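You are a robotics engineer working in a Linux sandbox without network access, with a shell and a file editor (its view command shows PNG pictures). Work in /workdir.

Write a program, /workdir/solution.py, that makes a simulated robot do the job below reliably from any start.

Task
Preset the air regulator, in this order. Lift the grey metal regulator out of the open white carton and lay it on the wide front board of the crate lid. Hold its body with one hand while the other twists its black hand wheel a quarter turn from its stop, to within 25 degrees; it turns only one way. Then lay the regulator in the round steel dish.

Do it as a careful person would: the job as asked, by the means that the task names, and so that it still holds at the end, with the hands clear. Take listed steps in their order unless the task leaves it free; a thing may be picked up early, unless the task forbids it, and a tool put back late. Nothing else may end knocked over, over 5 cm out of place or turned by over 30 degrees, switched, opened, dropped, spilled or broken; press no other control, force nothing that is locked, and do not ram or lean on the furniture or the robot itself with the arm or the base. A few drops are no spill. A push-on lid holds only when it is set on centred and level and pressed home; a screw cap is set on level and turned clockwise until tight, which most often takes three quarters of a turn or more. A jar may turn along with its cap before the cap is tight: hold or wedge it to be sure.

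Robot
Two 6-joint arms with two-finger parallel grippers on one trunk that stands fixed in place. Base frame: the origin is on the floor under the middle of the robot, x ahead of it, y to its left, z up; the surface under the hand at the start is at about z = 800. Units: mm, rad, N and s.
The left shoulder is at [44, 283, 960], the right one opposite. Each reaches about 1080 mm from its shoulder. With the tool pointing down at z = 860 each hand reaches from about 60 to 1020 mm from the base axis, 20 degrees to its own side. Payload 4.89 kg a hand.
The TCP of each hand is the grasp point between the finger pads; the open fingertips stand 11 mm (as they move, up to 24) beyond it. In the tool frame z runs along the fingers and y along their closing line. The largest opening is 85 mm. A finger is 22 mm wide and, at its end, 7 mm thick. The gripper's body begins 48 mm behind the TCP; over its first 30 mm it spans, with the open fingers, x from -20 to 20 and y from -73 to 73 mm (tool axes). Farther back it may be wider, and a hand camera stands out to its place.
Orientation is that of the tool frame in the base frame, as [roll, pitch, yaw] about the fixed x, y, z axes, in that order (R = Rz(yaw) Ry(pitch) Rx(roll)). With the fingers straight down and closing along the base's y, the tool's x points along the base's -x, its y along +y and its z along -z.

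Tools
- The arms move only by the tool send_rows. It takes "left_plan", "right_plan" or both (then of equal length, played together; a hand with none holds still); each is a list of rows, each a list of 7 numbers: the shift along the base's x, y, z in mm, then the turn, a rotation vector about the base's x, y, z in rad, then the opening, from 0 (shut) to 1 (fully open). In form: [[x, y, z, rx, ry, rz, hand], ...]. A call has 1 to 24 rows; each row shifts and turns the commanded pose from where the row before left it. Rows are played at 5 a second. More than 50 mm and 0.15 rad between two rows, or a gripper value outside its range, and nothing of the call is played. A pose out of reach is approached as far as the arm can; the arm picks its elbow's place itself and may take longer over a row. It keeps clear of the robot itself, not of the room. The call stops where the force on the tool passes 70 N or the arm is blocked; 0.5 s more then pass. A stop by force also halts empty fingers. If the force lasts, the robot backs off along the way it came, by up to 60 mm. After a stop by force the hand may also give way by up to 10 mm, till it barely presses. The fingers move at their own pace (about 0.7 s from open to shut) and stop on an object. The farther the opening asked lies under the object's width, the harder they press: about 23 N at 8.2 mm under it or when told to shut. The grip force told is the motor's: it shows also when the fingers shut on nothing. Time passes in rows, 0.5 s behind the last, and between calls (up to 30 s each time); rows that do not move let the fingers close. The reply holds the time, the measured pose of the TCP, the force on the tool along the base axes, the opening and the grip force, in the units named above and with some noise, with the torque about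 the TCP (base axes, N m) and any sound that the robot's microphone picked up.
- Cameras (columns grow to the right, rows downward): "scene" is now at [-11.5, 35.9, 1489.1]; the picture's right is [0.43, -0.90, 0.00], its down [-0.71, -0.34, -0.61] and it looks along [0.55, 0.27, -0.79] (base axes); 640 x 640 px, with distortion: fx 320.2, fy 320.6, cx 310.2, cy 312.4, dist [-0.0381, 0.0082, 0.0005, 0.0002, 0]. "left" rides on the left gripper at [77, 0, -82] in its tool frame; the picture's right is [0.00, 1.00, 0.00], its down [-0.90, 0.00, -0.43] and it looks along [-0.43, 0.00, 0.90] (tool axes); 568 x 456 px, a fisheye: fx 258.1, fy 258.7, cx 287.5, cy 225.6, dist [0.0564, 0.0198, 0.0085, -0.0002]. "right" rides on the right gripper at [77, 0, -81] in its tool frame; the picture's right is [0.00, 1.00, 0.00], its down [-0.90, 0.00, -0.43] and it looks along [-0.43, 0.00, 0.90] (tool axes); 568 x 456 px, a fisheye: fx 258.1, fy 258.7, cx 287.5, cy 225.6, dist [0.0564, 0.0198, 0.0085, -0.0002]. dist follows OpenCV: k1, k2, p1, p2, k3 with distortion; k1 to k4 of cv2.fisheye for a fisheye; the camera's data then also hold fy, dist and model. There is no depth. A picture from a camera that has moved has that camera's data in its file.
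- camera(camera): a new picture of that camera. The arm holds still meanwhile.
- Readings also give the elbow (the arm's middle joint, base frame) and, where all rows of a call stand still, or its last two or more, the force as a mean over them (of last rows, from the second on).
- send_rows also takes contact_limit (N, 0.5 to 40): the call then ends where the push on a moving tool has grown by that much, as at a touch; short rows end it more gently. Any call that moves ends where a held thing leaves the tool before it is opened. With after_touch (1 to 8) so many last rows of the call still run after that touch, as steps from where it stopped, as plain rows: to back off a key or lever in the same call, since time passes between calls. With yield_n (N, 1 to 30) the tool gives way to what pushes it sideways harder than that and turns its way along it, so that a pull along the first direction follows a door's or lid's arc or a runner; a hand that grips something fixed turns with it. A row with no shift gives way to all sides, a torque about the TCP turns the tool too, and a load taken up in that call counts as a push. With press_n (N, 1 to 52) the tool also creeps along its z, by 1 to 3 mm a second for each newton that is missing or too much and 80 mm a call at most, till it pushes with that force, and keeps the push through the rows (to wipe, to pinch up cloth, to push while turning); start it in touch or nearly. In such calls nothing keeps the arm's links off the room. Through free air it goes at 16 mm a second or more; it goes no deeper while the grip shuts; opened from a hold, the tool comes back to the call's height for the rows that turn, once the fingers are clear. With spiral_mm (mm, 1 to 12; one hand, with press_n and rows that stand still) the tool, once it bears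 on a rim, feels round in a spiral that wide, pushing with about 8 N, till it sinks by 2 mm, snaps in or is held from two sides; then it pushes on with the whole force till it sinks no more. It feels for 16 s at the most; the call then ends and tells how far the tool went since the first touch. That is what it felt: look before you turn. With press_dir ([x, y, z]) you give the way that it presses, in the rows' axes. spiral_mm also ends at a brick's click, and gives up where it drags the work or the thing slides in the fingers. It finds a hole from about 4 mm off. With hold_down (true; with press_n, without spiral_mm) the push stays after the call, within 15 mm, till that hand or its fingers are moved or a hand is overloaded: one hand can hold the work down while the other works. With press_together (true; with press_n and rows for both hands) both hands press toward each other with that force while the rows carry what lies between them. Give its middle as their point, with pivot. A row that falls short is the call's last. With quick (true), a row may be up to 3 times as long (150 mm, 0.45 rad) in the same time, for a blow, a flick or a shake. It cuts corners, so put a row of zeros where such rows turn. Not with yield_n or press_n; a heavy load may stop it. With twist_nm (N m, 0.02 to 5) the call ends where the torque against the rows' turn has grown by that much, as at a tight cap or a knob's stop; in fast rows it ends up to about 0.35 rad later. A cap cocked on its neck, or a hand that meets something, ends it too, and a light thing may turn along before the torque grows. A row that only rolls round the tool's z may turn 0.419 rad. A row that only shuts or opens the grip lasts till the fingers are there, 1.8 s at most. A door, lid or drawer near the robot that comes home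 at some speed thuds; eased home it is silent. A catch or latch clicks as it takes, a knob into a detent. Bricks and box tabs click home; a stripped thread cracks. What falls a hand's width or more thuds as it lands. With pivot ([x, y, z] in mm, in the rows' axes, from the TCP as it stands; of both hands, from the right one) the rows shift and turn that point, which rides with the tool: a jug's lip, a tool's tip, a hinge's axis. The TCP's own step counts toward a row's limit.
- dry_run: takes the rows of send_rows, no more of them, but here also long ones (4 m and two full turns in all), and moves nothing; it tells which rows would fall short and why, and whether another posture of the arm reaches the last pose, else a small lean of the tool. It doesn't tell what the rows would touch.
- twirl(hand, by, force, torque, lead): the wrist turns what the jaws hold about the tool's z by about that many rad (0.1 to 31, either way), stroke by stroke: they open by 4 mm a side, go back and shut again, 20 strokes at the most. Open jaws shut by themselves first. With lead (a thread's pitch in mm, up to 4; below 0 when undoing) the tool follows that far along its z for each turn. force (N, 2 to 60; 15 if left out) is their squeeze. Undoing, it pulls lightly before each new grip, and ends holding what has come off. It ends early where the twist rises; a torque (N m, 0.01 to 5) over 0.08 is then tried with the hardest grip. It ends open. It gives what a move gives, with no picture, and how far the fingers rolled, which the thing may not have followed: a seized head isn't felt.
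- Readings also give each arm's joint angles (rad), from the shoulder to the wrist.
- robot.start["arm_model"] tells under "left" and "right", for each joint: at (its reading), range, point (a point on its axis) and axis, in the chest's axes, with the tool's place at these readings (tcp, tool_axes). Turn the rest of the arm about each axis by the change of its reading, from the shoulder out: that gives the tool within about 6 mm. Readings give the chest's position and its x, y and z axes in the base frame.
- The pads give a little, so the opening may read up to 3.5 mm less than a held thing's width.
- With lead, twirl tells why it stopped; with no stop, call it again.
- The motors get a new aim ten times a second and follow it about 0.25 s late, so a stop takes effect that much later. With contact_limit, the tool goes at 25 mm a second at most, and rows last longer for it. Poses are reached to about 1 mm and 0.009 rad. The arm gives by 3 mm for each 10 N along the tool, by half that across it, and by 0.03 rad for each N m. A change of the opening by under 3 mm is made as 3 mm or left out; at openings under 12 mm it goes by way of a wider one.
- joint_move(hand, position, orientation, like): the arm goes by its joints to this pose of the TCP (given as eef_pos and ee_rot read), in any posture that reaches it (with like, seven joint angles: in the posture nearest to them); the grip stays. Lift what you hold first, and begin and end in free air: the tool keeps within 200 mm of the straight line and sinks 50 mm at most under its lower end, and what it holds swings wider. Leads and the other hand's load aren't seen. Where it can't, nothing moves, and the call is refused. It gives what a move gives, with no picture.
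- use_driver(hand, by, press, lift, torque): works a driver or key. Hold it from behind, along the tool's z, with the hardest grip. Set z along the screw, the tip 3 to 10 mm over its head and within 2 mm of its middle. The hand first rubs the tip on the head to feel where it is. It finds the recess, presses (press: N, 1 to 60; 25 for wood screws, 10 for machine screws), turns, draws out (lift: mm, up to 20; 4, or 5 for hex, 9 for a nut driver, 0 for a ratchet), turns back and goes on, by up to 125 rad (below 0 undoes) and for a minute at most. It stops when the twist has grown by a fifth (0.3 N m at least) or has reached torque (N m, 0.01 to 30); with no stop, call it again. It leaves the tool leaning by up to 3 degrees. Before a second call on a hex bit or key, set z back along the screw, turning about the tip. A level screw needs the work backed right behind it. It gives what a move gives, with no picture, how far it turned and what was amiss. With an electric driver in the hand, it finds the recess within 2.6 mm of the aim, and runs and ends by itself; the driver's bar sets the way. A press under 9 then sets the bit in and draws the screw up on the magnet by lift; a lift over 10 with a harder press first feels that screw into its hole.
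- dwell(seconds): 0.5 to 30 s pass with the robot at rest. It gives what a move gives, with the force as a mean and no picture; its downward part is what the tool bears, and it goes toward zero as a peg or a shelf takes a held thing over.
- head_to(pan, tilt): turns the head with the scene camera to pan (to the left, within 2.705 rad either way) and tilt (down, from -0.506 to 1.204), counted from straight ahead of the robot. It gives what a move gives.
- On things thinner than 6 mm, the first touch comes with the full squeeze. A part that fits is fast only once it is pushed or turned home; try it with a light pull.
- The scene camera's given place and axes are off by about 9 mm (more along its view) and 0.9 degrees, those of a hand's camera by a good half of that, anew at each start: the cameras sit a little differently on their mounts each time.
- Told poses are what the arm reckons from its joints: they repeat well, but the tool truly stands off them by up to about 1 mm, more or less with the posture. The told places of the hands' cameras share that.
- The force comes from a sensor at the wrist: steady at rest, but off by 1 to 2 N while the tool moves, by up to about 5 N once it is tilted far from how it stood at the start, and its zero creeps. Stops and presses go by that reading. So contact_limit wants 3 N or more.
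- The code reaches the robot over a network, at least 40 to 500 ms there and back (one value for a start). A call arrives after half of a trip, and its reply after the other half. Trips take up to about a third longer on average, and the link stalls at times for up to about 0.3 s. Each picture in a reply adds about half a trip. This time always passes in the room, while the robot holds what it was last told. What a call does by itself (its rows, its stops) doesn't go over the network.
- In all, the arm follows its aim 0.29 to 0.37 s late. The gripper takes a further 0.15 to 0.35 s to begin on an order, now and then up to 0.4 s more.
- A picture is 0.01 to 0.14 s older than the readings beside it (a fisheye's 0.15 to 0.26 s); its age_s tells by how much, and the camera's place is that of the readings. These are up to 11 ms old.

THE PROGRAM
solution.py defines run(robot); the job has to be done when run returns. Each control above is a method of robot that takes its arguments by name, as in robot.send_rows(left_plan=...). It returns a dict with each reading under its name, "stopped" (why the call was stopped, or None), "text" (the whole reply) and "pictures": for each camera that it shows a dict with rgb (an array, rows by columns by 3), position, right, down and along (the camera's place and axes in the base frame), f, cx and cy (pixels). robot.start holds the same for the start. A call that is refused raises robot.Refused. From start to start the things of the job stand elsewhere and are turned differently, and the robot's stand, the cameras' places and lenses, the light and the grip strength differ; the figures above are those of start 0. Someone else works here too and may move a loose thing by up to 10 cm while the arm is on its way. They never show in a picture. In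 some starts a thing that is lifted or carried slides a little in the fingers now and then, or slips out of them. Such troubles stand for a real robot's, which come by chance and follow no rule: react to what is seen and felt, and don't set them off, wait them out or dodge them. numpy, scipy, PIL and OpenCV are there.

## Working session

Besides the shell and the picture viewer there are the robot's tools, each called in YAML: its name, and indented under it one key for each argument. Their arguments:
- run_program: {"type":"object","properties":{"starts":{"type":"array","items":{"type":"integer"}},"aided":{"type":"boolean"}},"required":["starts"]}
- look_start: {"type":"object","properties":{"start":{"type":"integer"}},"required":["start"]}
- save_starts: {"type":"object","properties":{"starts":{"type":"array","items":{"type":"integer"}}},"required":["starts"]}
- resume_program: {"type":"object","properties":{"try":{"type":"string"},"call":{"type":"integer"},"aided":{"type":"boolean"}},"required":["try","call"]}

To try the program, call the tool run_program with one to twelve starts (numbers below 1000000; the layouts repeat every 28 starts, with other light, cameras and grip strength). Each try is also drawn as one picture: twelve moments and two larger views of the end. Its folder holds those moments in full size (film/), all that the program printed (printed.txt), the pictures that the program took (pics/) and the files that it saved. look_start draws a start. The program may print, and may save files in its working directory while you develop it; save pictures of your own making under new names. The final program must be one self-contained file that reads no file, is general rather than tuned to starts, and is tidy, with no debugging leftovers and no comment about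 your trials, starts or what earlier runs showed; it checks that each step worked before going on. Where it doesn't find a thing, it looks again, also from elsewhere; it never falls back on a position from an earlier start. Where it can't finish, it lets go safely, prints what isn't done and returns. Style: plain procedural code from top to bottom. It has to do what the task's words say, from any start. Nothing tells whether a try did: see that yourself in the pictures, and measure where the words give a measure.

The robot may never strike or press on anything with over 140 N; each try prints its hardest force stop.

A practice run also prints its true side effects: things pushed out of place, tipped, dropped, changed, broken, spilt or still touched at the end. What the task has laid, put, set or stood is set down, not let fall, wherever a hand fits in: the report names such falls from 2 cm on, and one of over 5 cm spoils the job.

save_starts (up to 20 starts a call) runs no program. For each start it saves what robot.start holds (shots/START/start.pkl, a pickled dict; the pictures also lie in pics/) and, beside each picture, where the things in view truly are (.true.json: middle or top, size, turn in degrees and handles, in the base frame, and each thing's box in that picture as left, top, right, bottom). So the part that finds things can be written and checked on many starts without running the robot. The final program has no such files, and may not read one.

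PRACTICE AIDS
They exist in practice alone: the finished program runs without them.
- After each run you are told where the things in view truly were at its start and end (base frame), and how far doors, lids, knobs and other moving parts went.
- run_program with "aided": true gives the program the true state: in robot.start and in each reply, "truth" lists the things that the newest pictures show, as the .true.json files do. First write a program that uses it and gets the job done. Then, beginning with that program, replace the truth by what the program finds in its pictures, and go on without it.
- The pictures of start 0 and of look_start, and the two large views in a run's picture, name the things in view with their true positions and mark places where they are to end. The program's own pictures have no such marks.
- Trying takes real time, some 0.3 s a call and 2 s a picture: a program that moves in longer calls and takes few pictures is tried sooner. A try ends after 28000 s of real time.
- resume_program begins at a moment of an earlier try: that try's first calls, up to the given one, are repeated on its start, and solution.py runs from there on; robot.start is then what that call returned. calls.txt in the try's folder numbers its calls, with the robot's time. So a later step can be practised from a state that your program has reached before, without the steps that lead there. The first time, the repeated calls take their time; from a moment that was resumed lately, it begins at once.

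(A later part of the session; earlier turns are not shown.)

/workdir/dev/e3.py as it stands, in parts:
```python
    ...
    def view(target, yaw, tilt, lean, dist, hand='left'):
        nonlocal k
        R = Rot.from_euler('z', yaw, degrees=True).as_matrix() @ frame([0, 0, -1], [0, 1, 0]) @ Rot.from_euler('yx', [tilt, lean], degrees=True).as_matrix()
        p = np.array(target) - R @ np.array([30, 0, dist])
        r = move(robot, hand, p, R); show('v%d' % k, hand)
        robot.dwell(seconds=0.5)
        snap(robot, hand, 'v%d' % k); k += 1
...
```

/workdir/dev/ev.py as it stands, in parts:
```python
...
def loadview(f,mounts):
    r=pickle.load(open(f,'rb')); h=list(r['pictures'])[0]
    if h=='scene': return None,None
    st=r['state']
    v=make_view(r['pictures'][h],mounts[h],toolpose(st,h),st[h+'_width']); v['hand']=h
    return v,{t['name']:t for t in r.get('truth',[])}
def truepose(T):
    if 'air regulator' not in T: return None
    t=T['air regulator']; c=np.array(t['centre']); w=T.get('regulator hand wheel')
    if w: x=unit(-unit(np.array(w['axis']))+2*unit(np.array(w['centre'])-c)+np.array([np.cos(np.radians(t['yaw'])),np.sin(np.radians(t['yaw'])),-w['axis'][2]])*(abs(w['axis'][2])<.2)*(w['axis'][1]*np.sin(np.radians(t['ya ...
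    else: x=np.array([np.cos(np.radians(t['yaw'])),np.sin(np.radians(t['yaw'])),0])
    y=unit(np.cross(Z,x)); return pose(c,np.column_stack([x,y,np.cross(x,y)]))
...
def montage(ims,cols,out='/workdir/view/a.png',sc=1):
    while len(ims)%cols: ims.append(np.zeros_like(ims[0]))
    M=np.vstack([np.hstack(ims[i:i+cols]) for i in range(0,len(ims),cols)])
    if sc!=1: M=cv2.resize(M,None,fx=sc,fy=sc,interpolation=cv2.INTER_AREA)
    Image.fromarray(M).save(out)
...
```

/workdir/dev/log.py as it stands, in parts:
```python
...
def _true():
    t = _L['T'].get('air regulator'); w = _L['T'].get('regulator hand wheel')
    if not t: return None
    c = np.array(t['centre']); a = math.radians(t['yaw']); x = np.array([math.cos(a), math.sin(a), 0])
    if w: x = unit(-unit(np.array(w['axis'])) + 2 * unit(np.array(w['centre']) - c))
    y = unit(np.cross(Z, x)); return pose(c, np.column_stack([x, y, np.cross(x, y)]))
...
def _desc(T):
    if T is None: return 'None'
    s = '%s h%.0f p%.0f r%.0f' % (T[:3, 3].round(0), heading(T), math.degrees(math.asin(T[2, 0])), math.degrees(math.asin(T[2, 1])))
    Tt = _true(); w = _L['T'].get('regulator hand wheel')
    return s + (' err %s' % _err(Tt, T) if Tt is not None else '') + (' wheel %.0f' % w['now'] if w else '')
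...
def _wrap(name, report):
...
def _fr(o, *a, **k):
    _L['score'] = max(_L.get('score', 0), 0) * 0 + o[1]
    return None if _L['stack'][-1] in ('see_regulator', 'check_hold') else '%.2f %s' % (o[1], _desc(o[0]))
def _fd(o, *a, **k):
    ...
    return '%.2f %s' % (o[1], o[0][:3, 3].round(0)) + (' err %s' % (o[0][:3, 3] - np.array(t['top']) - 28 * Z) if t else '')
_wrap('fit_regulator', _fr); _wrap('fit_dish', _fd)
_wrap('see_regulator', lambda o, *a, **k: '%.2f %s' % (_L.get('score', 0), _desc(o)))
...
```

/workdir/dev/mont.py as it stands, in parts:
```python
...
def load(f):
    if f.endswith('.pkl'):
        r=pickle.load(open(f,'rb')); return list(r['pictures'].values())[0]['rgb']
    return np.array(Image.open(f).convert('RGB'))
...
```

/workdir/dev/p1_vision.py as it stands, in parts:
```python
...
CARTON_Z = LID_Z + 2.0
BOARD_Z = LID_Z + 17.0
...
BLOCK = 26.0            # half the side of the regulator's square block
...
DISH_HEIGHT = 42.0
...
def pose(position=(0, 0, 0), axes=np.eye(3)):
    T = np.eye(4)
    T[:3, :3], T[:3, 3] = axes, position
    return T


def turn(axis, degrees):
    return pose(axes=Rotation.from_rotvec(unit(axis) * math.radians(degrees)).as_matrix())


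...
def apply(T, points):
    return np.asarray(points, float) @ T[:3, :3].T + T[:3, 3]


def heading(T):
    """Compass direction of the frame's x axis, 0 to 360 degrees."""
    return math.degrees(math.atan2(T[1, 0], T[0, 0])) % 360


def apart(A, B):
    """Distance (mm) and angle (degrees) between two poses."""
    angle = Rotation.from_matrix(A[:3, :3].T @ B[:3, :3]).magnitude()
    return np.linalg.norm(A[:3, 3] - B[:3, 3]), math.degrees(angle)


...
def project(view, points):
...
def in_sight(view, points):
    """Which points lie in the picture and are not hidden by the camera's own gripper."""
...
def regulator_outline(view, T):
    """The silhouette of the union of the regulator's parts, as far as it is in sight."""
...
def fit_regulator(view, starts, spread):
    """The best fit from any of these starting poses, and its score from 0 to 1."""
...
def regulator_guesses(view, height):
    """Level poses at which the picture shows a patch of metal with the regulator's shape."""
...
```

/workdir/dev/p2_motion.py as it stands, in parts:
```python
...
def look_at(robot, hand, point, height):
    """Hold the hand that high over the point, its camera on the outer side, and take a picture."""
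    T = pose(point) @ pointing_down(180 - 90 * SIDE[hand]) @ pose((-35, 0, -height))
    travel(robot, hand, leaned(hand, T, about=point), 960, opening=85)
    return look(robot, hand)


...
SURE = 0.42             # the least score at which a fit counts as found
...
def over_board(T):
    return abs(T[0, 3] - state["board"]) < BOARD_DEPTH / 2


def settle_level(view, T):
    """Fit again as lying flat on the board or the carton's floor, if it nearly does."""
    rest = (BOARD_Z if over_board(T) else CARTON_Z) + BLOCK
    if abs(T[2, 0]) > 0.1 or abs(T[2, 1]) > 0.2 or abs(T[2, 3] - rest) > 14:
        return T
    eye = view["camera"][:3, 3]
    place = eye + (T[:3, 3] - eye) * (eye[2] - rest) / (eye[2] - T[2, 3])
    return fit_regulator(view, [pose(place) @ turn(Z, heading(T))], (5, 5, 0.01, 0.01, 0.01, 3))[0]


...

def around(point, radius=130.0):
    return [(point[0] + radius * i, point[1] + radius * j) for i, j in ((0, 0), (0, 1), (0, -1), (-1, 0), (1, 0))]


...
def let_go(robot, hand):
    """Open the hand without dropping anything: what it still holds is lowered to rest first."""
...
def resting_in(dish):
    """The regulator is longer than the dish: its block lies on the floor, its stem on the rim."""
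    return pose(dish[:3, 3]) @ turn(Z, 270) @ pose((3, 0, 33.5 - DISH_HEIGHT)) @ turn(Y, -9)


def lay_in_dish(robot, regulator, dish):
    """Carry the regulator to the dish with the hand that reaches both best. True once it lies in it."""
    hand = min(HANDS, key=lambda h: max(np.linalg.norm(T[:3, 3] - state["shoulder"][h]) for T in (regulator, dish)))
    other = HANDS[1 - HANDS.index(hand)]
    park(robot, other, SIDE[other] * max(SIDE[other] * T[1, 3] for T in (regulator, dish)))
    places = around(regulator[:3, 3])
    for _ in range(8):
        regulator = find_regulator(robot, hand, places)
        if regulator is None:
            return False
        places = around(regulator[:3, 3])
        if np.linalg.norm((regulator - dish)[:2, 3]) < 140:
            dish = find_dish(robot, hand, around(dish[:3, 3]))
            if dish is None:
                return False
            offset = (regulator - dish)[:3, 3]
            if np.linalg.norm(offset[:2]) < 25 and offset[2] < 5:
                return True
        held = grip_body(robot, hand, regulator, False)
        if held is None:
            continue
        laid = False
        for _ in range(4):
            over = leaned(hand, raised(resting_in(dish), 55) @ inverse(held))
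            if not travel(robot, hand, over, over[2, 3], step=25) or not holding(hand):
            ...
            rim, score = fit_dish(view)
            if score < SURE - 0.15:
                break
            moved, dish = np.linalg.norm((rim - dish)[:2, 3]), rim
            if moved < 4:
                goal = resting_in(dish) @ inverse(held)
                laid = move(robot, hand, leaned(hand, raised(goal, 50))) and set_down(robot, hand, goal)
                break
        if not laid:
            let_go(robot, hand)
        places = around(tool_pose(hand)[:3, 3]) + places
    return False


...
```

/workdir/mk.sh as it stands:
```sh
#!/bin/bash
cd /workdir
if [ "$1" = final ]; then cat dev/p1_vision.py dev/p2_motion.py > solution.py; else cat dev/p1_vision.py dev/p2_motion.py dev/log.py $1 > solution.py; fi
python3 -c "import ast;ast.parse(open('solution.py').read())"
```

```bash
cd /workdir && head -40 runs/007_start0/printed.txt
```

```text
#3 p01 find_mount: 0.90 [-2.4 -2.5 -7.5 -0.3  0.3 -0.2]
#3 p01 find_board: 402.5211884676024 true [415.0, -30.0, 817.0]
#3 p01 fit_dish: 0.93 [ 460. -210.  857.] err [ 1.1 -2.  -2.1]
#6 p02 find_mount: 0.86 [-1.8 -1.8 -3.2  0.1 -0.3  0. ]
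#6 p02 fit_dish: 0.94 [ 460. -209.  860.] err [ 0.5 -1.1  1.4]
#10 p03 see_regulator: 0.72 [851. 142. 828.] h272 p-0 r0 err [-1.3 -0.  -0.   0.   0.  -0.2] wheel -0
#13 p04 see_regulator: 0.60 [851. 142. 828.] h272 p-0 r0 err [-0.6  0.4 -0.   0.   0.  -0.1] wheel -0
#16 p04 set_fingers: left w 52.0 F [1.4, 0.8, 2.5]
#20 p05 check_hold: 0.67 [403.  90. 895.] h270 p0 r-0 err [ 1.2  0.6 -2.1 -0.1 -0.1  0.2] wheel 0 slid [ 1.   0.7 -2.6 -0.2 -0.2  0.2]
   #23 t=36.8 left STOP row 9 (left hand): the force on the tool changed by as much [402.4, 100.0, 874.9] F [-0.1, -0.7, -3.2] T [0.09, -0.01, 0.01] w 52.0 []
#28 p06 see_regulator: 0.69 [404.  88. 827.] h269 p6 r3 err [  4.3   1.9 -15.7   3.4  -5.6  -0.6] wheel 0
#31 p07 see_regulator: 0.62 [403.  91. 843.] h270 p0 r-0 err [ 0.7  1.1 -0.  -0.  -0.  -0.3] wheel 0
#34 p08 see_regulator: 0.72 [403.  92. 843.] h270 p-0 r0 err [ 0.3  0.9 -0.   0.   0.   0.1] wheel 0
#37 p08 set_fingers: left w 52.0 F [0.0, -0.6, 0.1]
#41 p09 check_hold: 0.68 [403.  90. 896.] h270 p0 r-0 err [ 1.2  0.7 -2.2 -0.1 -0.1 -0.3] wheel -0 slid [ 1.1  0.6 -1.9 -0.3 -0.1 -0.3]
   #44 t=66.3 left STOP row 9 (left hand): the force on the tool changed by as much [401.6, 90.3, 855.9] F [-0.1, -0.4, -2.7] T [0.05, 0.1, 0.02] w 52.0 []
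#49 p10 see_regulator: 0.64 [402.  91. 843.] h270 p0 r-0 err [ 1.   0.4 -0.  -0.  -0.   0.4] wheel -0
#52 p11 see_regulator: 0.71 [403.  91. 843.] h270 p-0 r0 err [ 0.6  0.5 -0.   0.   0.   0.4] wheel -0
#55 p11 set_fingers: left w 52.0 F [0.7, 0.0, 0.2]
#58 p12 fit_regulator: 0.76 [400.  91. 844.] h272 p1 r-0 err [ 1.  -2.   1.  -0.  -0.6  1.3] wheel 0
#61 p12 set_fingers: right w 40.8 F [-1.7, -2.1, 0.6]
#65 p12 set_fingers: right w 40.8 F [-1.5, -1.6, 0.4]
#69 p12 set_fingers: right w 40.8 F [-2.2, -1.8, 0.3]
#73 p12 twist_wheel: turned 89.9
#81 p13 see_regulator: 0.67 [403.  92. 843.] h270 p0 r-0 err [-0.   0.8 -0.  -0.  -0.  -0.7] wheel 88
#85 p14 see_regulator: 0.70 [402.  92. 843.] h270 p0 r0 err [ 0.1 -0.1 -0.   0.  -0.  -0.5] wheel 88
#88 p14 set_fingers: right w 52.0 F [0.6, -0.8, 1.1]
#91 p15 check_hold: 0.55 [ 461. -215.  905.] h270 p10 r-0 err [ 0.6  1.1 -1.7 -0.2 -0.7 -0.5] wheel 88 slid [ 0.6  0.9 -1.1 -0.4 -0.6 -0. ]
#91 p15 fit_dish: 0.81 [ 459. -208.  860.] err [ 0.3 -0.1  0.9]
   #94 t=155.6 right STOP row 4 (right hand): the force on the tool changed by as muc [458.8, -213.0, 873.1] F [0.4, 0.1, -1.9] T [0.08, 0.03, 0.0] w 52.0 []
#100 p16 see_regulator: 0.45 [837.  45. 828.] h76 p-0 r-0 err [-259.4  378.1  -14.9    5.1    0.7  165.5] wheel 88
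#104 p17 see_regulator: 0.34 None
#104 p17 reach_for: FAILED
#104 p17 grip_body: FAILED
#108 p18 see_regulator: 0.54 [642.  14. 842.] h102 p-9 r16 err [-227.6  183.4   -3.2   10.3  -21.5 -167.3] wheel 88
#112 p19 see_regulator: 0.28 None
#112 p19 reach_for: FAILED
#112 p19 grip_body: FAILED
#116 p20 see_regulator: 0.50 [ 871. -148.  826.] h352 p6 r0 err [-67.2 412.2 -28.5   6.9  -1.8  82.1] wheel 88
#119 p21 see_regulator: 0.43 [ 994. -505.  851.] h311 p4 r0 err [291.3 535.3 -26.    2.7  -0.1  41.1] wheel 88
```

View /workdir/runs/007_start0/film.png

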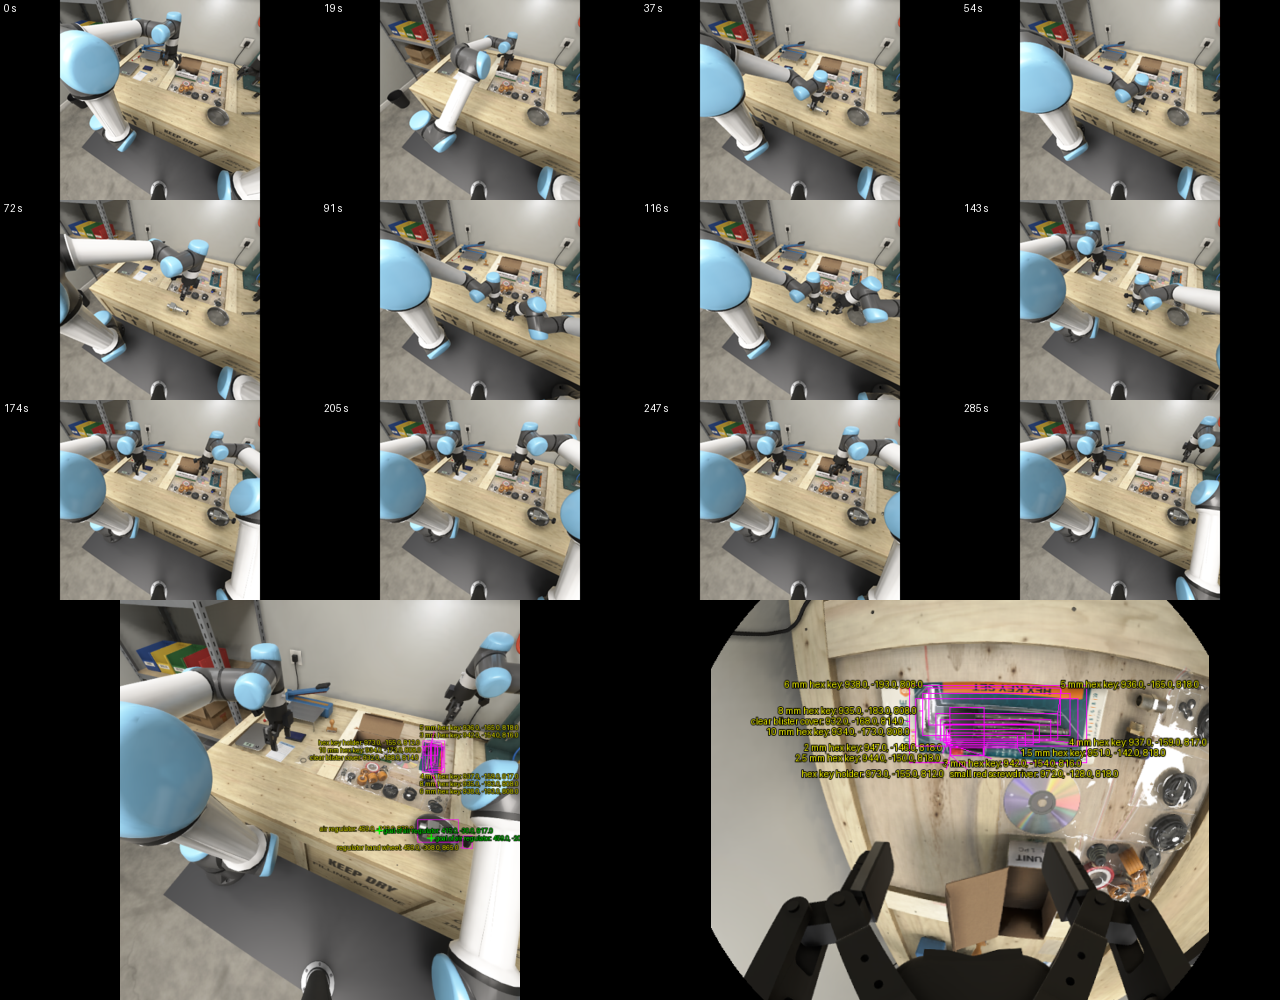

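```bash
cd /workdir/dev && cat >> ev.py <<'E'
def lv(f):
    r=pickle.load(open(f,'rb')); h=list(r['pictures'])[0]
    v,T=loadview(f,{h:r['mount']}); v['stack']=r['stack']; return v,T
def full(v,Ts=(),K=1):
    im=v['lens']['rgb'].copy()
    if K!=1: im=cv2.resize(im,None,fx=K,fy=K,interpolation=cv2.INTER_CUBIC)
    for T,c in zip(Ts,((255,0,0),(0,255,0),(0,0,255))):
        if T is None: continue
        for p in project(v,apply(T,regulator_outline(v,T)[0])): cv2.circle(im,tuple(((p+.5)*K-.5).round().astype(int).tolist()),0,c,-1)
    return im
E
cat > t.py <<'E'
from ev import *
ims=[]
for n in (6,12,15,16,18,26):
    v,T=lv('../runs/007_start0/p%02d.pkl'%n); Tt=truepose(T)
    ims.append(full(v,[Tt]))
montage(ims,3)
E
python3 t.py
```

```text
(no output)
```

View /workdir/view/a.png

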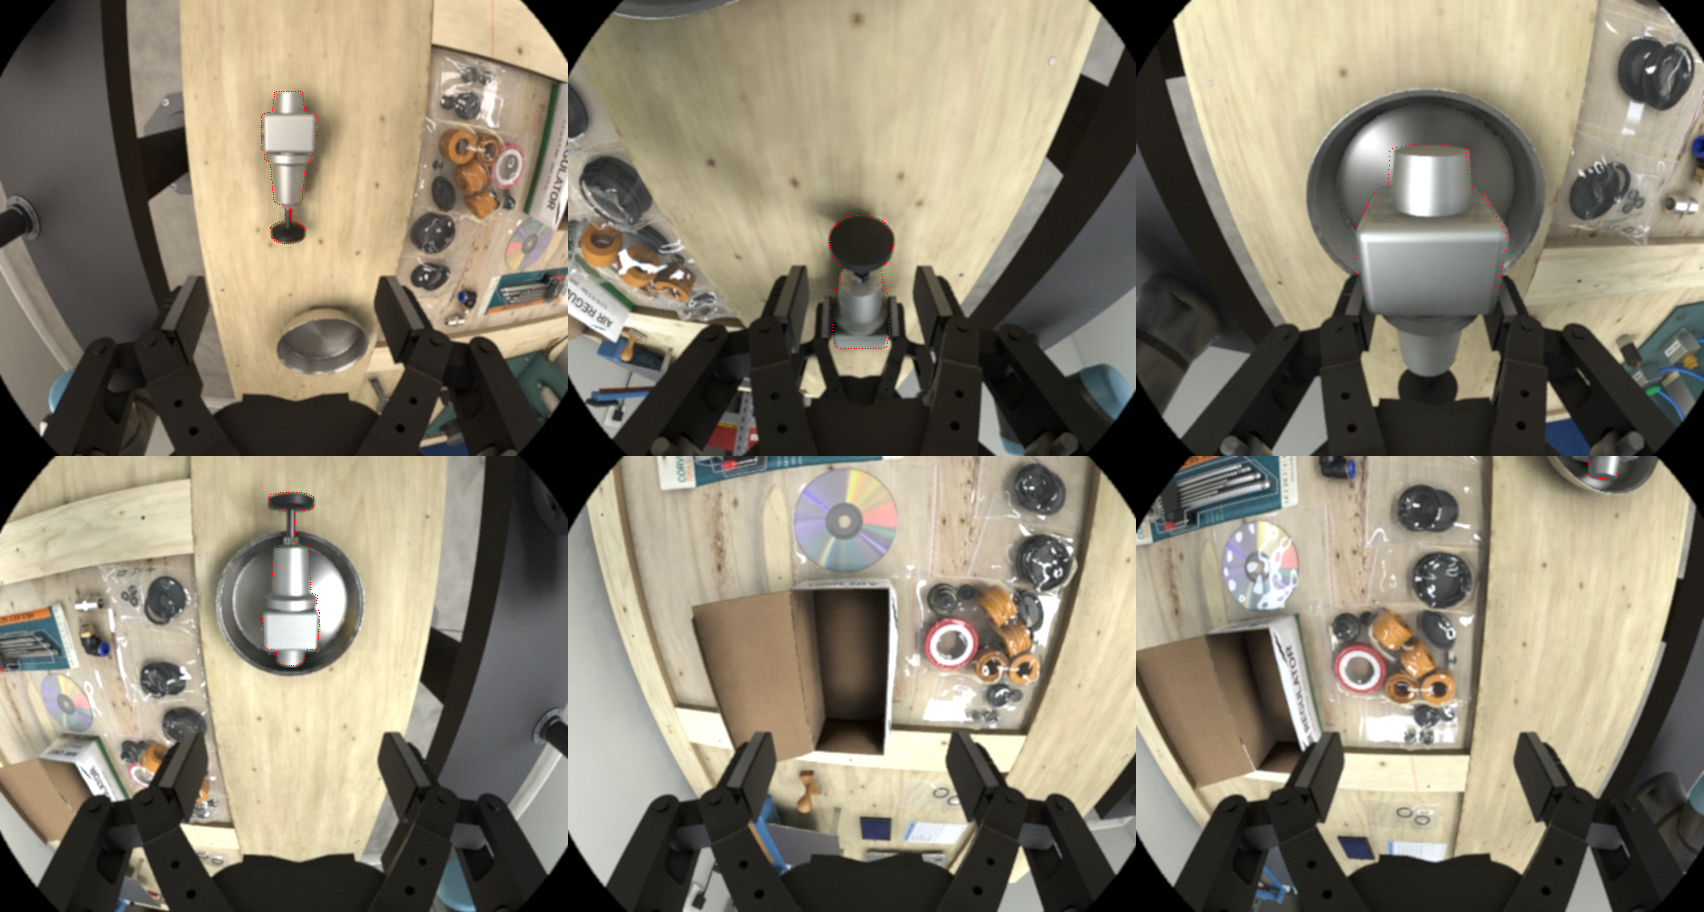

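```bash
cd /workdir
python3 - <<'E'
s=open('dev/p2_motion.py').read()
old=s[s.index('def settle_level'):s.index('def around')]
new='''def lying_flat(view, T):
    """The fit, with its score, for a regulator flat on the board or on the carton's floor."""
    eye, rest = view["camera"][:3, 3], (BOARD_Z if over_board(T) else CARTON_Z) + BLOCK
    place = eye + (T[:3, 3] - eye) * (eye[2] - rest) / (eye[2] - T[2, 3])
    return fit_regulator(view, [pose(place) @ turn(Z, heading(T))], (6, 6, 0.01, 0.01, 0.01, 4))


def see_regulator(view, expected=None):
    """The regulator's pose in this picture, or None."""
    T, score = None, 0.0
    if expected is not None:
        T, score = fit_regulator(view, [expected], (6, 6, 4, 4, 3, 5))
    if score < SURE + 0.15:
        guesses = regulator_guesses(view, BOARD_Z + BLOCK - 5) + ([] if T is None else [T])
        if guesses:
            T, score = fit_regulator(view, guesses, (10, 10, 8, 8, 6, 8))
    if T is not None:
        flat, flat_score = lying_flat(view, T)
        if flat_score > 0.85 * score:
            T, score = flat, flat_score
    return T if score > SURE else None


def find_regulator(robot, hand, places, expected=None):
    """Look at one place after the other until the regulator is seen."""
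    for x, y in places:
        T = see_regulator(look_at(robot, hand, np.array([x, y, BOARD_Z + BLOCK]), 190), expected)
        if T is not None:
            return T
    return None


'''
s=s.replace(old,new)
s=s.replace("pose((3, 0, 33.5 - DISH_HEIGHT)) @ turn(Y, -9)","pose(3 * X) @ turn(Y, -3.5)")
s=s.replace('''        regulator = find_regulator(robot, hand, places)
        if regulator is None:
            return False
        places = around(regulator[:3, 3])
        if np.linalg''','''        regulator = find_regulator(robot, hand, places, regulator)
        if regulator is None:
            return False
        places = around(regulator[:3, 3])
        if np.linalg''')
s=s.replace("np.linalg.norm(offset[:2]) < 25 and offset[2] < 5","np.linalg.norm(offset[:2]) < 25 and offset[2] < 12")
s=s.replace('''        if not laid:
            let_go(robot, hand)
        places''','''        if not laid:
            let_go(robot, hand)
        regulator = resting_in(dish)
        places''')
open('dev/p2_motion.py','w').write(s)
s=open('dev/log.py').read()
s=s.replace("('see_regulator', 'check_hold')","('see_regulator', 'check_hold', 'lying_flat')")
s=s.replace("_wrap('fit_regulator', _fr);","_wrap('lying_flat', lambda *a: None); _wrap('fit_regulator', _fr);")
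open('dev/log.py','w').write(s)
open('dev/veto.py','w').write('''
_see = see_regulator
def see_regulator(view, expected=None):
    T, Tt = _see(view, expected), _true()
    if Tt is None or not in_sight(view, Tt[:3, 3][None])[0]:
        if T is not None: print('   !!! FALSE (not in view)')
        return None
    if T is None or apart(T, Tt)[0] > 25 or abs(T[:3, 0] @ Tt[:3, 0] - 1) > 0.1:
        print('   !!! MISSED' if T is None else '   !!! FALSE', _desc(Tt))
        return Tt
    return T
''')
E
./mk.sh dev/veto.py
```

```text
(no output)
```

run_program:
  starts: [3,4,7,11]
  aided: true

```text
start 3: the program ran to its end; ended at 148 s after 85 calls; force stops 0; side effects: none; picture: runs/008_start3/film.png
truly, at the start (base frame, mm): air regulator middle [951.0, 191.0, 828.0], turned -88.0 degrees; front lid board top [515.0, 20.0, 817.0], turned -90.0 degrees; regulator hand wheel middle [954.0, 96.0, 828.0], turned to -0.0 degrees (shut 0.0, open 2160.0); parts dish top [509.0, -262.0, 831.0], turned -44.0 degrees; steel parts dish middle [509.0, -262.0, 838.0], turned -44.0 degrees; 53 mm O-ring middle [716.0, -167.0, 804.0], turned -90.0 degrees; adjustable spanner middle [740.0, -440.0, 808.0], turned -65.0 degrees; flat flange gasket middle [716.0, -165.0, 801.0], turned -90.0 degrees; 45 mm O-ring middle [724.0, -154.0, 808.0], turned -90.0 degrees; 9 x 16 x 3.5 mm stem seal middle [722.0, -159.0, 803.0], turned -90.0 degrees; o-ring bag middle [745.0, -165.0, 804.0]; small o-ring bag middle [770.0, -165.0, 802.0]; steel hex nipple middle [832.0, -169.0, 810.0], turned 88.0 degrees; 8 x 20 x 6 mm valve seat middle [705.0, 212.0, 804.0], turned -90.0 degrees; chevron seal set middle [722.0, 158.0, 814.0], turned -90.0 degrees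; thermal switch middle [705.0, 127.0, 804.0], turned -88.0 degrees
truly, at the end (base frame, mm): air regulator middle [511.0, -266.0, 859.0], turned -90.0 degrees; front lid board top [515.0, 20.0, 817.0], turned -90.0 degrees; regulator hand wheel middle [510.0, -361.0, 865.0], turned to 88.5 degrees (shut 0.0, open 2160.0); parts dish top [509.0, -262.0, 831.0], turned -44.0 degrees; regulator adjusting screw middle [510.0, -342.0, 863.0], slid to 0.3 (shut 0.0, open 8.0); steel parts dish middle [509.0, -262.0, 838.0], turned -44.0 degrees; 53 mm O-ring middle [716.0, -167.0, 804.0], turned -90.0 degrees; flat flange gasket middle [716.0, -165.0, 801.0], turned -90.0 degrees; 45 mm O-ring middle [724.0, -154.0, 808.0], turned -90.0 degrees; 9 x 16 x 3.5 mm stem seal middle [722.0, -159.0, 803.0], turned -90.0 degrees; o-ring bag middle [745.0, -165.0, 804.0]; 14 mm O-ring middle [764.0, -180.0, 802.0], turned -90.0 degrees; 14 mm O-ring middle [764.0, -165.0, 802.0], turned -90.0 degrees; small o-ring bag middle [770.0, -165.0, 802.0]; 32 mm O-ring middle [740.0, 470.0, 802.0], turned -90.0 degrees; 14 mm O-ring middle [777.0, -173.0, 803.0], turned -90.0 degrees
truly, parts that move: regulator hand wheel turns from 0 (shut) to 2160 (open) degrees: -0 at the start, -0 to 88.6 on the way, 88.5 at the end; carton lid turns from 0 (shut) to 150 (open) degrees: 150 at the start, 150 to 150 on the way, 150 at the end; regulator adjusting screw slides from 0 (shut) to 8 (open) mm: -0 at the start, -0 to 0.3 on the way, 0.3 at the end
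#3 p01 find_mount: 0.90 [-2.9  4.8  2.6 -0.4  0.7  0.5]
#3 p01 find_board: 502.46319992648415 true [515.0, 20.0, 817.0]
#3 p01 fit_dish: 0.50 [715. 524. 857.] err [205.7 786.3  -1.5]
#6 p02 find_mount: 0.98 [  9.9   3.  -15.9   0.1  -0.   -0.3]
#6 p02 fit_dish: 0.90 [ 512. -261.  849.] err [  2.8   1.3 -10.1]
#10 p03 see_regulator: 0.75 [951. 191. 828.] h272 p-0 r0 err [-0.4 -0.2 -0.   0.   0.  -0.1] wheel -0
#13 p04 see_regulator: 0.60 [951. 192. 828.] h272 p0 r0 err [-0.6 -0.1 -0.   0.  -0.  -0.1] wheel -0
#16 p04 set_fingers: left w 52.0 F [0.3, 0.0, 3.0]
#20 p05 check_hold: 0.72 [502.  90. 897.] h270 p-0 r-1 err [ 0.7  0.8 -2.2 -0.7  0.1 -0.2] wheel 0 slid [ 0.4 -0.7 -1.9 -0.8  0.3  0.1]
   #23 t=38.5 left STOP row 9 (left hand): the force on the tool changed by as much [502.6, 100.3, 875.6] F [-0.1, -0.2, -1.8] T [0.08, -0.02, 0.01] w 52.0 []
#28 p06 see_regulator: 0.66 [503.  90. 836.] h270 p4 r-3 err [ 0.8  0.6 -6.9 -2.8 -3.5  0.1] wheel 0
#31 p07 see_regulator: 0.70 [503.  91. 843.] h270 p-0 r-0 err [-0.1  0.9 -0.  -0.   0.   0.2] wheel 0
#34 p08 see_regulator: 0.70 [503.  91. 843.] h270 p-0 r0 err [-0.1  0.7 -0.   0.   0.   0.3] wheel 0
#37 p08 set_fingers: left w 52.0 F [0.4, 0.3, 0.9]
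#40 p09 fit_regulator: 0.88 [502.  91. 844.] h270 p0 r0 err [-0.4 -0.   0.8  0.1 -0.4  0.1] wheel 0
#43 p09 set_fingers: right w 40.5 F [-0.9, -0.5, 0.9]
#47 p09 set_fingers: right w 40.5 F [-1.1, -0.4, 0.7]
#51 p09 set_fingers: right w 40.5 F [-0.4, -0.1, 1.1]
#55 p09 twist_wheel: turned 89.8
#63 p10 see_regulator: 0.67 [502.  92. 843.] h270 p0 r-0 err [-1.   0.2 -0.  -0.  -0.   0.3] wheel 88
#67 p11 see_regulator: 0.82 [503.  91. 843.] h270 p0 r0 err [-0.2  0.6 -0.   0.  -0.   0.3] wheel 88
#70 p11 set_fingers: right w 52.0 F [0.1, 0.2, 0.6]
#73 p12 check_hold: 0.76 [ 513. -265.  901.] h270 p3 r-1 err [ 0.1 -0.3 -2.1 -0.7  0.1 -0.2] wheel 88 slid [ 0.1 -0.1 -2.1 -0.6  0.2 -0.2]
#73 p12 fit_dish: 0.86 [ 510. -262.  860.] err [ 0.6 -0.2  0.6]
   #76 t=134.1 right STOP row 8 (right hand): the force on the tool changed by as muc [510.9, -267.8, 872.2] F [0.5, 0.1, -3.6] T [-0.01, 0.0, -0.02] w 52.0 []
#82 p13 see_regulator: 0.64 [ 510. -266.  858.] h270 p3 r1 err [-0.4 -0.8 -0.7  1.3  0.6  0.2] wheel 88
#85 p14 fit_dish: 0.81 [ 506. -260.  852.] err [-2.6  2.4 -6.9]
Done: the regulator is preset and lies in the dish.

start 4: the program ran to its end; ended at 209 s after 108 calls; force stops 0; side effects: none; picture: runs/008_start4/film.png
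truly, at the start (base frame, mm): air regulator middle [851.0, 241.0, 828.0], turned -88.0 degrees; front lid board top [415.0, 70.0, 817.0], turned -90.0 degrees; regulator hand wheel middle [854.0, 146.0, 828.0], turned to -0.0 degrees (shut 0.0, open 2160.0); parts dish top [481.0, -194.0, 831.0], turned 82.0 degrees; steel parts dish middle [481.0, -194.0, 838.0], turned 82.0 degrees; 45 mm O-ring middle [624.0, -104.0, 808.0], turned -90.0 degrees; 53 mm O-ring middle [616.0, -117.0, 804.0], turned -90.0 degrees; o-ring bag middle [645.0, -115.0, 804.0]; 9 x 16 x 3.5 mm stem seal middle [622.0, -109.0, 803.0], turned -90.0 degrees; flat flange gasket middle [616.0, -115.0, 801.0], turned -90.0 degrees; 14 mm O-ring middle [664.0, -115.0, 802.0], turned -90.0 degrees; small o-ring bag middle [670.0, -115.0, 802.0]; steel hex nipple middle [732.0, -119.0, 810.0], turned 88.0 degrees; grey wiper ring middle [635.0, 302.0, 805.0], turned -90.0 degrees; 8 x 20 x 6 mm valve seat middle [605.0, 262.0, 804.0], turned -90.0 degrees; push-in elbow middle [739.0, -67.0, 812.0], turned 177.0 degrees
truly, at the end (base frame, mm): air regulator middle [483.0, -197.0, 859.0], turned -90.0 degrees; front lid board top [415.0, 70.0, 817.0], turned -90.0 degrees; regulator hand wheel middle [483.0, -292.0, 864.0], turned to 89.1 degrees (shut 0.0, open 2160.0); parts dish top [481.0, -194.0, 831.0], turned 82.0 degrees; regulator adjusting screw middle [483.0, -273.0, 863.0], slid to 0.3 (shut 0.0, open 8.0); steel parts dish middle [481.0, -194.0, 838.0], turned 82.0 degrees; 53 mm O-ring middle [616.0, -117.0, 804.0], turned -90.0 degrees; 45 mm O-ring middle [624.0, -104.0, 808.0], turned -90.0 degrees; flat flange gasket middle [616.0, -115.0, 801.0], turned -90.0 degrees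; 9 x 16 x 3.5 mm stem seal middle [622.0, -109.0, 803.0], turned -90.0 degrees; o-ring bag middle [645.0, -115.0, 804.0]; 14 mm O-ring middle [664.0, -130.0, 802.0], turned -90.0 degrees; 14 mm O-ring middle [664.0, -115.0, 802.0], turned -90.0 degrees; 32 mm O-ring middle [640.0, 520.0, 802.0], turned -90.0 degrees; small o-ring bag middle [670.0, -115.0, 802.0]; 14 mm O-ring middle [677.0, -123.0, 803.0], turned -90.0 degrees
truly, parts that move: regulator hand wheel turns from 0 (shut) to 2160 (open) degrees: -0 at the start, -0 to 89.3 on the way, 89.1 at the end; carton lid turns from 0 (shut) to 150 (open) degrees: 150 at the start, 150 to 150 on the way, 150 at the end; regulator adjusting screw slides from 0 (shut) to 8 (open) mm: -0 at the start, -0 to 0.3 on the way, 0.3 at the end
one
#24 p05 see_regulator: 0.66 [505. 138. 843.] h268 p-0 r0 err [-0.7 -1.1 -0.   0.   0.   0.7] wheel 6
#27 p06 see_regulator: 0.77 [430. 166. 843.] h332 p0 r-0 err [ 0.   0.5 -0.  -0.  -0.  -0.1] wheel 6
#27 p06 reach_for: FAILED
#27 p06 grip_body: FAILED
#30 p07 see_regulator: 0.73 [431. 166. 843.] h332 p-0 r-0 err [ 0.9  0.4 -0.  -0.   0.  -0. ] wheel 6
#33 p08 see_regulator: 0.54 [430. 166. 843.] h332 p-0 r-0 err [ 0.5  0.1 -0.  -0.   0.   0.1] wheel 6
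#36 p08 set_fingers: left w 52.0 F [0.0, -0.1, 0.1]
#40 p09 check_hold: 0.75 [405. 107. 896.] h270 p-0 r-0 err [ 0.3 -0.2 -1.6 -0.1  0.2 -0.2] wheel 6 slid [-0.5 -0.1 -1.4 -0.1  0.2 -0.1]
   #43 t=81.8 left STOP row 9 (left hand): the force on the tool changed by as much [405.3, 105.4, 855.6] F [0.1, -0.3, -3.2] T [0.04, 0.04, 0.0] w 52.0 []
#48 p10 see_regulator: 0.69 [406. 107. 843.] h270 p-0 r0 err [-0.9  0.7 -0.   0.   0.  -0.2] wheel 6
#51 p11 see_regulator: 0.70 [406. 107. 843.] h270 p-0 r-0 err [-0.9  0.5 -0.  -0.   0.  -0. ] wheel 6
#54 p11 set_fingers: left w 52.0 F [0.3, 0.5, -0.1]
#57 p12 fit_regulator: 0.76 [403. 106. 844.] h271 p1 r0 err [ 0.2 -1.6  0.8  0.1 -0.7  1.3] wheel 6
#60 p12 set_fingers: right w 41.2 F [-2.5, -0.5, 1.0]
#64 p12 set_fingers: right w 41.2 F [-1.0, 0.2, 0.6]
#68 p12 set_fingers: right w 40.7 F [-2.5, 1.0, 0.6]
#72 p12 twist_wheel: turned 89.9
#80 p13 see_regulator: 0.64 [406. 107. 842.] h270 p2 r-5 err [-0.5  0.8 -1.1 -5.1 -2.1 -0.6] wheel 89
#84 p14 see_regulator: 0.80 [405. 106. 843.] h270 p0 r-0 err [-0.3  0.2 -0.  -0.  -0.  -0.5] wheel 89
#87 p15 see_regulator: 0.77 [405. 106. 843.] h270 p-0 r0 err [-0.5 -0.1 -0.   0.   0.  -0.4] wheel 89
#90 p15 set_fingers: right w 52.0 F [-0.8, 0.7, 0.5]
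#93 p16 check_hold: 0.69 [ 484. -199.  910.] h270 p4 r-1 err [ 0.1 -0.  -3.1 -1.1  0.5  0.3] wheel 89 slid [ 0.7  0.3 -3.1 -0.9  0.2  0.4]
#93 p16 fit_dish: 0.70 [ 478. -196.  855.] err [-3.  -2.2 -4.2]
#96 p17 check_hold: 0.69 [ 480. -200.  910.] h270 p5 r-1 err [ 0.9 -0.2 -2.4 -1.  -0.5  0.1] wheel 89 slid [ 0.1 -0.1  0.3 -0.8 -0.9 -0.3]
#96 p17 fit_dish: 0.80 [ 481. -194.  860.] err [ 0.1 -0.1  0.9]
   #99 t=192.0 right STOP row 9 (right hand): the force on the tool changed by as muc [482.7, -198.9, 872.9] F [0.3, 0.1, -3.3] T [-0.01, 0.01, 0.0] w 52.0 []
#105 p18 see_regulator: 0.61 [ 483. -197.  859.] h270 p4 r2 err [ 0.3  0.3 -0.5  1.9 -0.5  0.3] wheel 89
#108 p19 fit_dish: 0.77 [ 479. -192.  852.] err [-1.6  2.3 -6.9]
Done: the regulator is preset and lies in the dish.

start 7: the program ran to its end; ended at 205 s after 125 calls; force stops 0; side effects: none; picture: runs/008_start7/film.png
truly, at the start (base frame, mm): air regulator middle [951.0, 191.0, 828.0], turned -88.0 degrees; front lid board top [515.0, 20.0, 817.0], turned -90.0 degrees; regulator hand wheel middle [954.0, 96.0, 828.0], turned to -0.0 degrees (shut 0.0, open 2160.0); parts dish top [561.0, -21.0, 831.0], turned -86.0 degrees; 8 x 20 x 6 mm valve seat middle [705.0, 212.0, 804.0], turned -90.0 degrees; chevron seal set middle [722.0, 158.0, 814.0], turned -90.0 degrees; rubber valve cup middle [735.0, 212.0, 806.0], turned -90.0 degrees; grey wiper ring middle [735.0, 252.0, 805.0], turned -90.0 degrees; thermal switch middle [705.0, 127.0, 804.0], turned -88.0 degrees; small cup bag middle [746.0, 213.0, 804.0]; grey guide bush middle [760.0, 252.0, 808.0], turned -55.0 degrees; small bush bag middle [758.0, 253.0, 803.0]; chevron seal set middle [748.0, 119.0, 821.0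], turned 122.0 degrees; valve parts bag middle [763.0, 230.0, 805.0]; 53 mm O-ring middle [716.0, -167.0, 804.0], turned -90.0 degrees; 45 mm O-ring middle [724.0, -154.0, 808.0], turned -90.0 degrees
truly, at the end (base frame, mm): air regulator middle [969.0, 192.0, 828.0], turned -92.0 degrees; front lid board top [515.0, 20.0, 817.0], turned -90.0 degrees; regulator hand wheel middle [966.0, 97.0, 828.0], turned to 3.0 degrees (shut 0.0, open 2160.0); parts dish top [561.0, -21.0, 831.0], turned -86.0 degrees; carton lid middle [1048.0, 169.0, 903.0], turned to 150.0 degrees (shut 0.0, open 150.0); regulator carton middle [952.0, 171.0, 837.0], turned -91.0 degrees; regulator adjusting screw middle [967.0, 116.0, 828.0], slid to 0.0 (shut 0.0, open 8.0); thread tape middle [823.0, 138.0, 809.0], turned -90.0 degrees; check valve middle [838.0, 84.0, 811.0], turned -148.0 degrees; big parts bag middle [782.0, 123.0, 811.0]; chevron seal set middle [768.0, 158.0, 814.0], turned -90.0 degrees; valve parts bag middle [763.0, 230.0, 805.0]; rubber valve poppet middle [811.0, 73.0, 805.0], turned -90.0 degrees; grey guide bush middle [760.0, 252.0, 808.0], turned -55.0 degrees; chevron seal set middle [778.0, 82.0, 822.0], turned 135.0 degrees; small bush bag middle [758.0, 253.0, 803.0]
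truly, parts that move: regulator hand wheel turns from 0 (shut) to 2160 (open) degrees: -0 at the start, -0 to 3 on the way, 3 at the end; carton lid turns from 0 (shut) to 150 (open) degrees: 150 at the start, 149.9 to 150 on the way, 150 at the end; regulator adjusting screw slides from 0 (shut) to 8 (open) mm: -0 at the start, -0 to -0 on the way, 0 at the end
 [-1.1, 0.0, 2.1] T [-0.05, -0.01, -0.02] w 59.2 []
   #90 t=148.7 left STOP row 6 (left hand): the force on the tool changed by as much [961.2, 199.8, 890.4] F [-1.1, 0.2, 3.6] T [0.04, -0.1, 0.02] w 59.2 []
   #92 t=152.0 left STOP row 6 (left hand): the force on the tool changed by as much [958.9, 200.2, 888.8] F [-0.1, 0.0, 2.4] T [-0.01, -0.09, 0.0] w 59.5 []
   #94 t=155.0 left STOP row 5 (left hand): the force on the tool changed by as much [956.6, 199.5, 886.0] F [0.0, 0.1, 0.1] T [-0.01, -0.01, -0.01] w 59.2 []
#95 p14 reach_for: FAILED
#95 p14 grip_body: FAILED
#98 p15 see_regulator: 0.80 [965. 192. 828.] h269 p-0 r0 err [-1.4 -1.4 -0.   0.   0.   0. ] wheel 3
#101 p16 see_regulator: 0.61 [965. 192. 828.] h269 p0 r0 err [-1.  -0.8 -0.   0.  -0.  -0.2] wheel 3
   #103 t=169.6 left STOP row 6 (left hand): the force on the tool changed by as much [963.9, 200.2, 893.0] F [-1.7, 0.0, 1.8] T [-0.04, -0.07, -0.01] w 59.2 []
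   #105 t=173.1 left STOP row 6 (left hand): the force on the tool changed by as much [961.4, 200.1, 890.1] F [-0.3, -0.2, 2.6] T [-0.02, -0.13, -0.01] w 59.5 []
   #107 t=176.3 left STOP row 5 (left hand): the force on the tool changed by as much [960.3, 199.6, 888.8] F [-1.1, 0.3, 1.2] T [-0.06, -0.04, 0.01] w 59.2 []
   #109 t=179.5 left STOP row 5 (left hand): the force on the tool changed by as much [957.9, 201.1, 884.6] F [-1.6, 0.3, 2.3] T [-0.01, -0.13, 0.03] w 59.2 []
#110 p16 reach_for: FAILED
#110 p16 grip_body: FAILED
#113 p17 see_regulator: 0.78 [966. 193. 828.] h269 p-0 r0 err [-0.5 -1.1 -0.   0.   0.   0.2] wheel 3
#116 p18 see_regulator: 0.58 [967. 192. 828.] h269 p0 r0 err [-0.2 -0.3 -0.   0.  -0.   0.1] wheel 3
   #118 t=193.1 left STOP row 6 (left hand): the force on the tool changed by as much [965.2, 199.9, 892.7] F [-1.2, 0.0, 1.8] T [-0.01, -0.05, -0.01] w 59.2 []
   #120 t=196.4 left STOP row 6 (left hand): the force on the tool changed by as much [963.1, 200.1, 889.9] F [0.0, 0.1, 2.1] T [-0.06, -0.05, -0.01] w 59.2 []
   #122 t=199.5 left STOP row 5 (left hand): the force on the tool changed by as much [961.3, 200.2, 888.8] F [-0.9, 0.4, 1.4] T [-0.05, -0.03, 0.0] w 59.2 []
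   #124 t=202.6 left STOP row 5 (left hand): the force on the tool changed by as much [959.8, 200.0, 884.6] F [-0.7, 0.5, 1.9] T [-0.09, -0.05, -0.01] w 59.2 []
#125 p18 reach_for: FAILED
#125 p18 grip_body: FAILED
#125 p18 lay_on_board: FAILED
Not done: the regulator is not on the board, its wheel is not turned and it is not in the dish

start 11: the program ran to its end; ended at 160 s after 85 calls; force stops 0; side effects: none; picture: runs/008_start11/film.png
truly, at the start (base frame, mm): air regulator middle [951.0, 141.0, 828.0], turned -88.0 degrees; front lid board top [515.0, -30.0, 817.0], turned -90.0 degrees; regulator hand wheel middle [954.0, 46.0, 828.0], turned to -0.0 degrees (shut 0.0, open 2160.0); parts dish top [488.0, -396.0, 831.0], turned -104.0 degrees; steel parts dish middle [488.0, -396.0, 838.0], turned -104.0 degrees; 8 x 20 x 6 mm valve seat middle [705.0, 162.0, 804.0], turned -90.0 degrees; grey wiper ring middle [735.0, 202.0, 805.0], turned -90.0 degrees; chevron seal set middle [722.0, 108.0, 814.0], turned -90.0 degrees; rubber valve cup middle [735.0, 162.0, 806.0], turned -90.0 degrees; thermal switch middle [705.0, 77.0, 804.0], turned -88.0 degrees; small cup bag middle [746.0, 163.0, 804.0]; grey guide bush middle [760.0, 202.0, 808.0], turned -55.0 degrees; small bush bag middle [758.0, 203.0, 803.0]; valve parts bag middle [763.0, 180.0, 805.0]; chevron seal set middle [748.0, 69.0, 821.0], turned 122.0 degrees; chevron seal set middle [768.0, 108.0, 814.0], turned -90.0 degrees
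truly, at the end (base frame, mm): air regulator middle [489.0, -398.0, 859.0], turned -90.0 degrees; front lid board top [515.0, -30.0, 817.0], turned -90.0 degrees; regulator hand wheel middle [489.0, -492.0, 864.0], turned to 86.8 degrees (shut 0.0, open 2160.0); parts dish top [488.0, -396.0, 831.0], turned -104.0 degrees; regulator adjusting screw middle [489.0, -473.0, 863.0], slid to 0.3 (shut 0.0, open 8.0); steel parts dish middle [488.0, -396.0, 838.0], turned -104.0 degrees; 32 mm O-ring middle [740.0, 420.0, 802.0], turned -90.0 degrees; 53 mm O-ring middle [716.0, -217.0, 804.0], turned -90.0 degrees; flat flange gasket middle [716.0, -215.0, 801.0], turned -90.0 degrees; 9 x 16 x 3.5 mm stem seal middle [722.0, -209.0, 803.0], turned -90.0 degrees; 45 mm O-ring middle [724.0, -204.0, 808.0], turned -90.0 degrees; adjustable spanner middle [740.0, -490.0, 808.0], turned -65.0 degrees; o-ring bag middle [744.0, -215.0, 804.0]; open poly bag middle [782.0, 408.0, 801.0]; 14 mm O-ring middle [764.0, -230.0, 802.0], turned -90.0 degrees; 14 mm O-ring middle [764.0, -215.0, 802.0], turned -90.0 degrees
truly, parts that move: regulator hand wheel turns from 0 (shut) to 2160 (open) degrees: -0 at the start, -0 to 87.1 on the way, 86.8 at the end; carton lid turns from 0 (shut) to 150 (open) degrees: 150 at the start, 150 to 150 on the way, 150 at the end; regulator adjusting screw slides from 0 (shut) to 8 (open) mm: -0 at the start, -0 to 0.3 on the way, 0.3 at the end
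#3 p01 find_mount: 0.92 [-3.3 -1.9  9.3 -0.1  0.   0.3]
#3 p01 find_board: 505.8141081979416 true [515.0, -30.0, 817.0]
#3 p01 fit_dish: 0.57 [714. 516. 860.] err [226.4 911.6   1.2]
#6 p02 find_mount: 0.84 [-1.3 -4.8  2.6  0.2 -0.2 -0.2]
#6 p02 fit_dish: 0.85 [ 488. -401.  851.] err [ 0.2 -5.1 -7.5]
#10 p03 see_regulator: 0.81 [950. 142. 828.] h272 p-0 r0 err [-1.3 -1.2 -0.   0.   0.  -0.1] wheel -0
#13 p04 see_regulator: 0.76 [950. 142. 828.] h272 p0 r0 err [-0.6 -0.7 -0.   0.  -0.  -0.2] wheel -0
#16 p04 set_fingers: left w 52.9 F [1.7, 1.2, 1.8]
#20 p05 check_hold: 0.79 [503.  91. 898.] h270 p1 r-2 err [ 0.3  0.2 -0.9 -2.2 -0.6 -0.1] wheel 0 slid [ 0.2 -2.1 -0.8 -2.3 -0.6  0.1]
   #23 t=41.1 left STOP row 8 (left hand): the force on the tool changed by as much [506.6, 98.5, 876.4] F [-0.6, -0.1, -3.3] T [0.0, -0.04, 0.0] w 52.9 []
#28 p06 see_regulator: 0.76 [507.  92. 843.] h270 p-0 r-0 err [-0.5 -0.9 -0.  -0.   0.   0.4] wheel 0
#31 p07 see_regulator: 0.85 [508.  92. 843.] h270 p0 r0 err [-0.5 -0.5 -0.   0.  -0.   0.3] wheel 0
#34 p07 set_fingers: left w 52.0 F [-0.7, 0.0, -0.1]
#37 p08 fit_regulator: 0.73 [504.  91. 844.] h272 p0 r0 err [-0.2 -3.   0.9  0.  -0.4  2.1] wheel 0
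#40 p08 set_fingers: right w 40.7 F [-3.9, -1.6, 0.5]
#44 p08 set_fingers: right w 40.7 F [-3.7, -1.4, 0.2]
#48 p08 set_fingers: right w 41.2 F [-3.0, -1.2, 0.4]
#52 p08 twist_wheel: turned 89.9
#60 p09 see_regulator: 0.72 [507.  93. 843.] h270 p0 r-0 err [-1.5  0.3 -0.  -0.  -0.   0.4] wheel 87
#64 p10 see_regulator: 0.76 [506.  92. 843.] h270 p-0 r0 err [-0.6 -1.1 -0.   0.   0.   0.3] wheel 87
#67 p10 set_fingers: right w 52.0 F [-0.4, -0.3, 0.3]
#70 p11 check_hold: 0.70 [ 488. -403.  904.] h269 p3 r-0 err [ 0.5 -0.5 -0.9 -0.5 -0.3  0. ] wheel 87 slid [ 0.5 -0.2 -1.7 -0.1 -0.2 -0.5]
#70 p11 fit_dish: 0.75 [ 488. -396.  859.] err [-0.  -0.5  0.4]
#73 p12 check_hold: 0.72 [ 489. -398.  914.] h270 p3 r-1 err [-0.  -0.2 -1.2 -0.5 -0.3 -0. ] wheel 87 slid [-0.1 -0.2  0.1 -0.1 -0.1 -0. ]
#73 p12 fit_dish: 0.71 [ 488. -396.  860.] err [-0.1 -0.3  0.6]
   #76 t=144.3 right STOP row 8 (right hand): the force on the tool changed by as muc [489.0, -397.8, 871.6] F [0.2, -0.2, -2.7] T [0.03, -0.03, 0.03] w 52.0 []
#82 p13 see_regulator: 0.58 [ 490. -396.  858.] h270 p3 r1 err [-1.6  0.7 -0.6  1.2 -0.3  0.2] wheel 87
#85 p14 fit_dish: 0.95 [ 490. -396.  861.] err [1.7 0.1 1.6]
Done: the regulator is preset and lies in the dish.
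```

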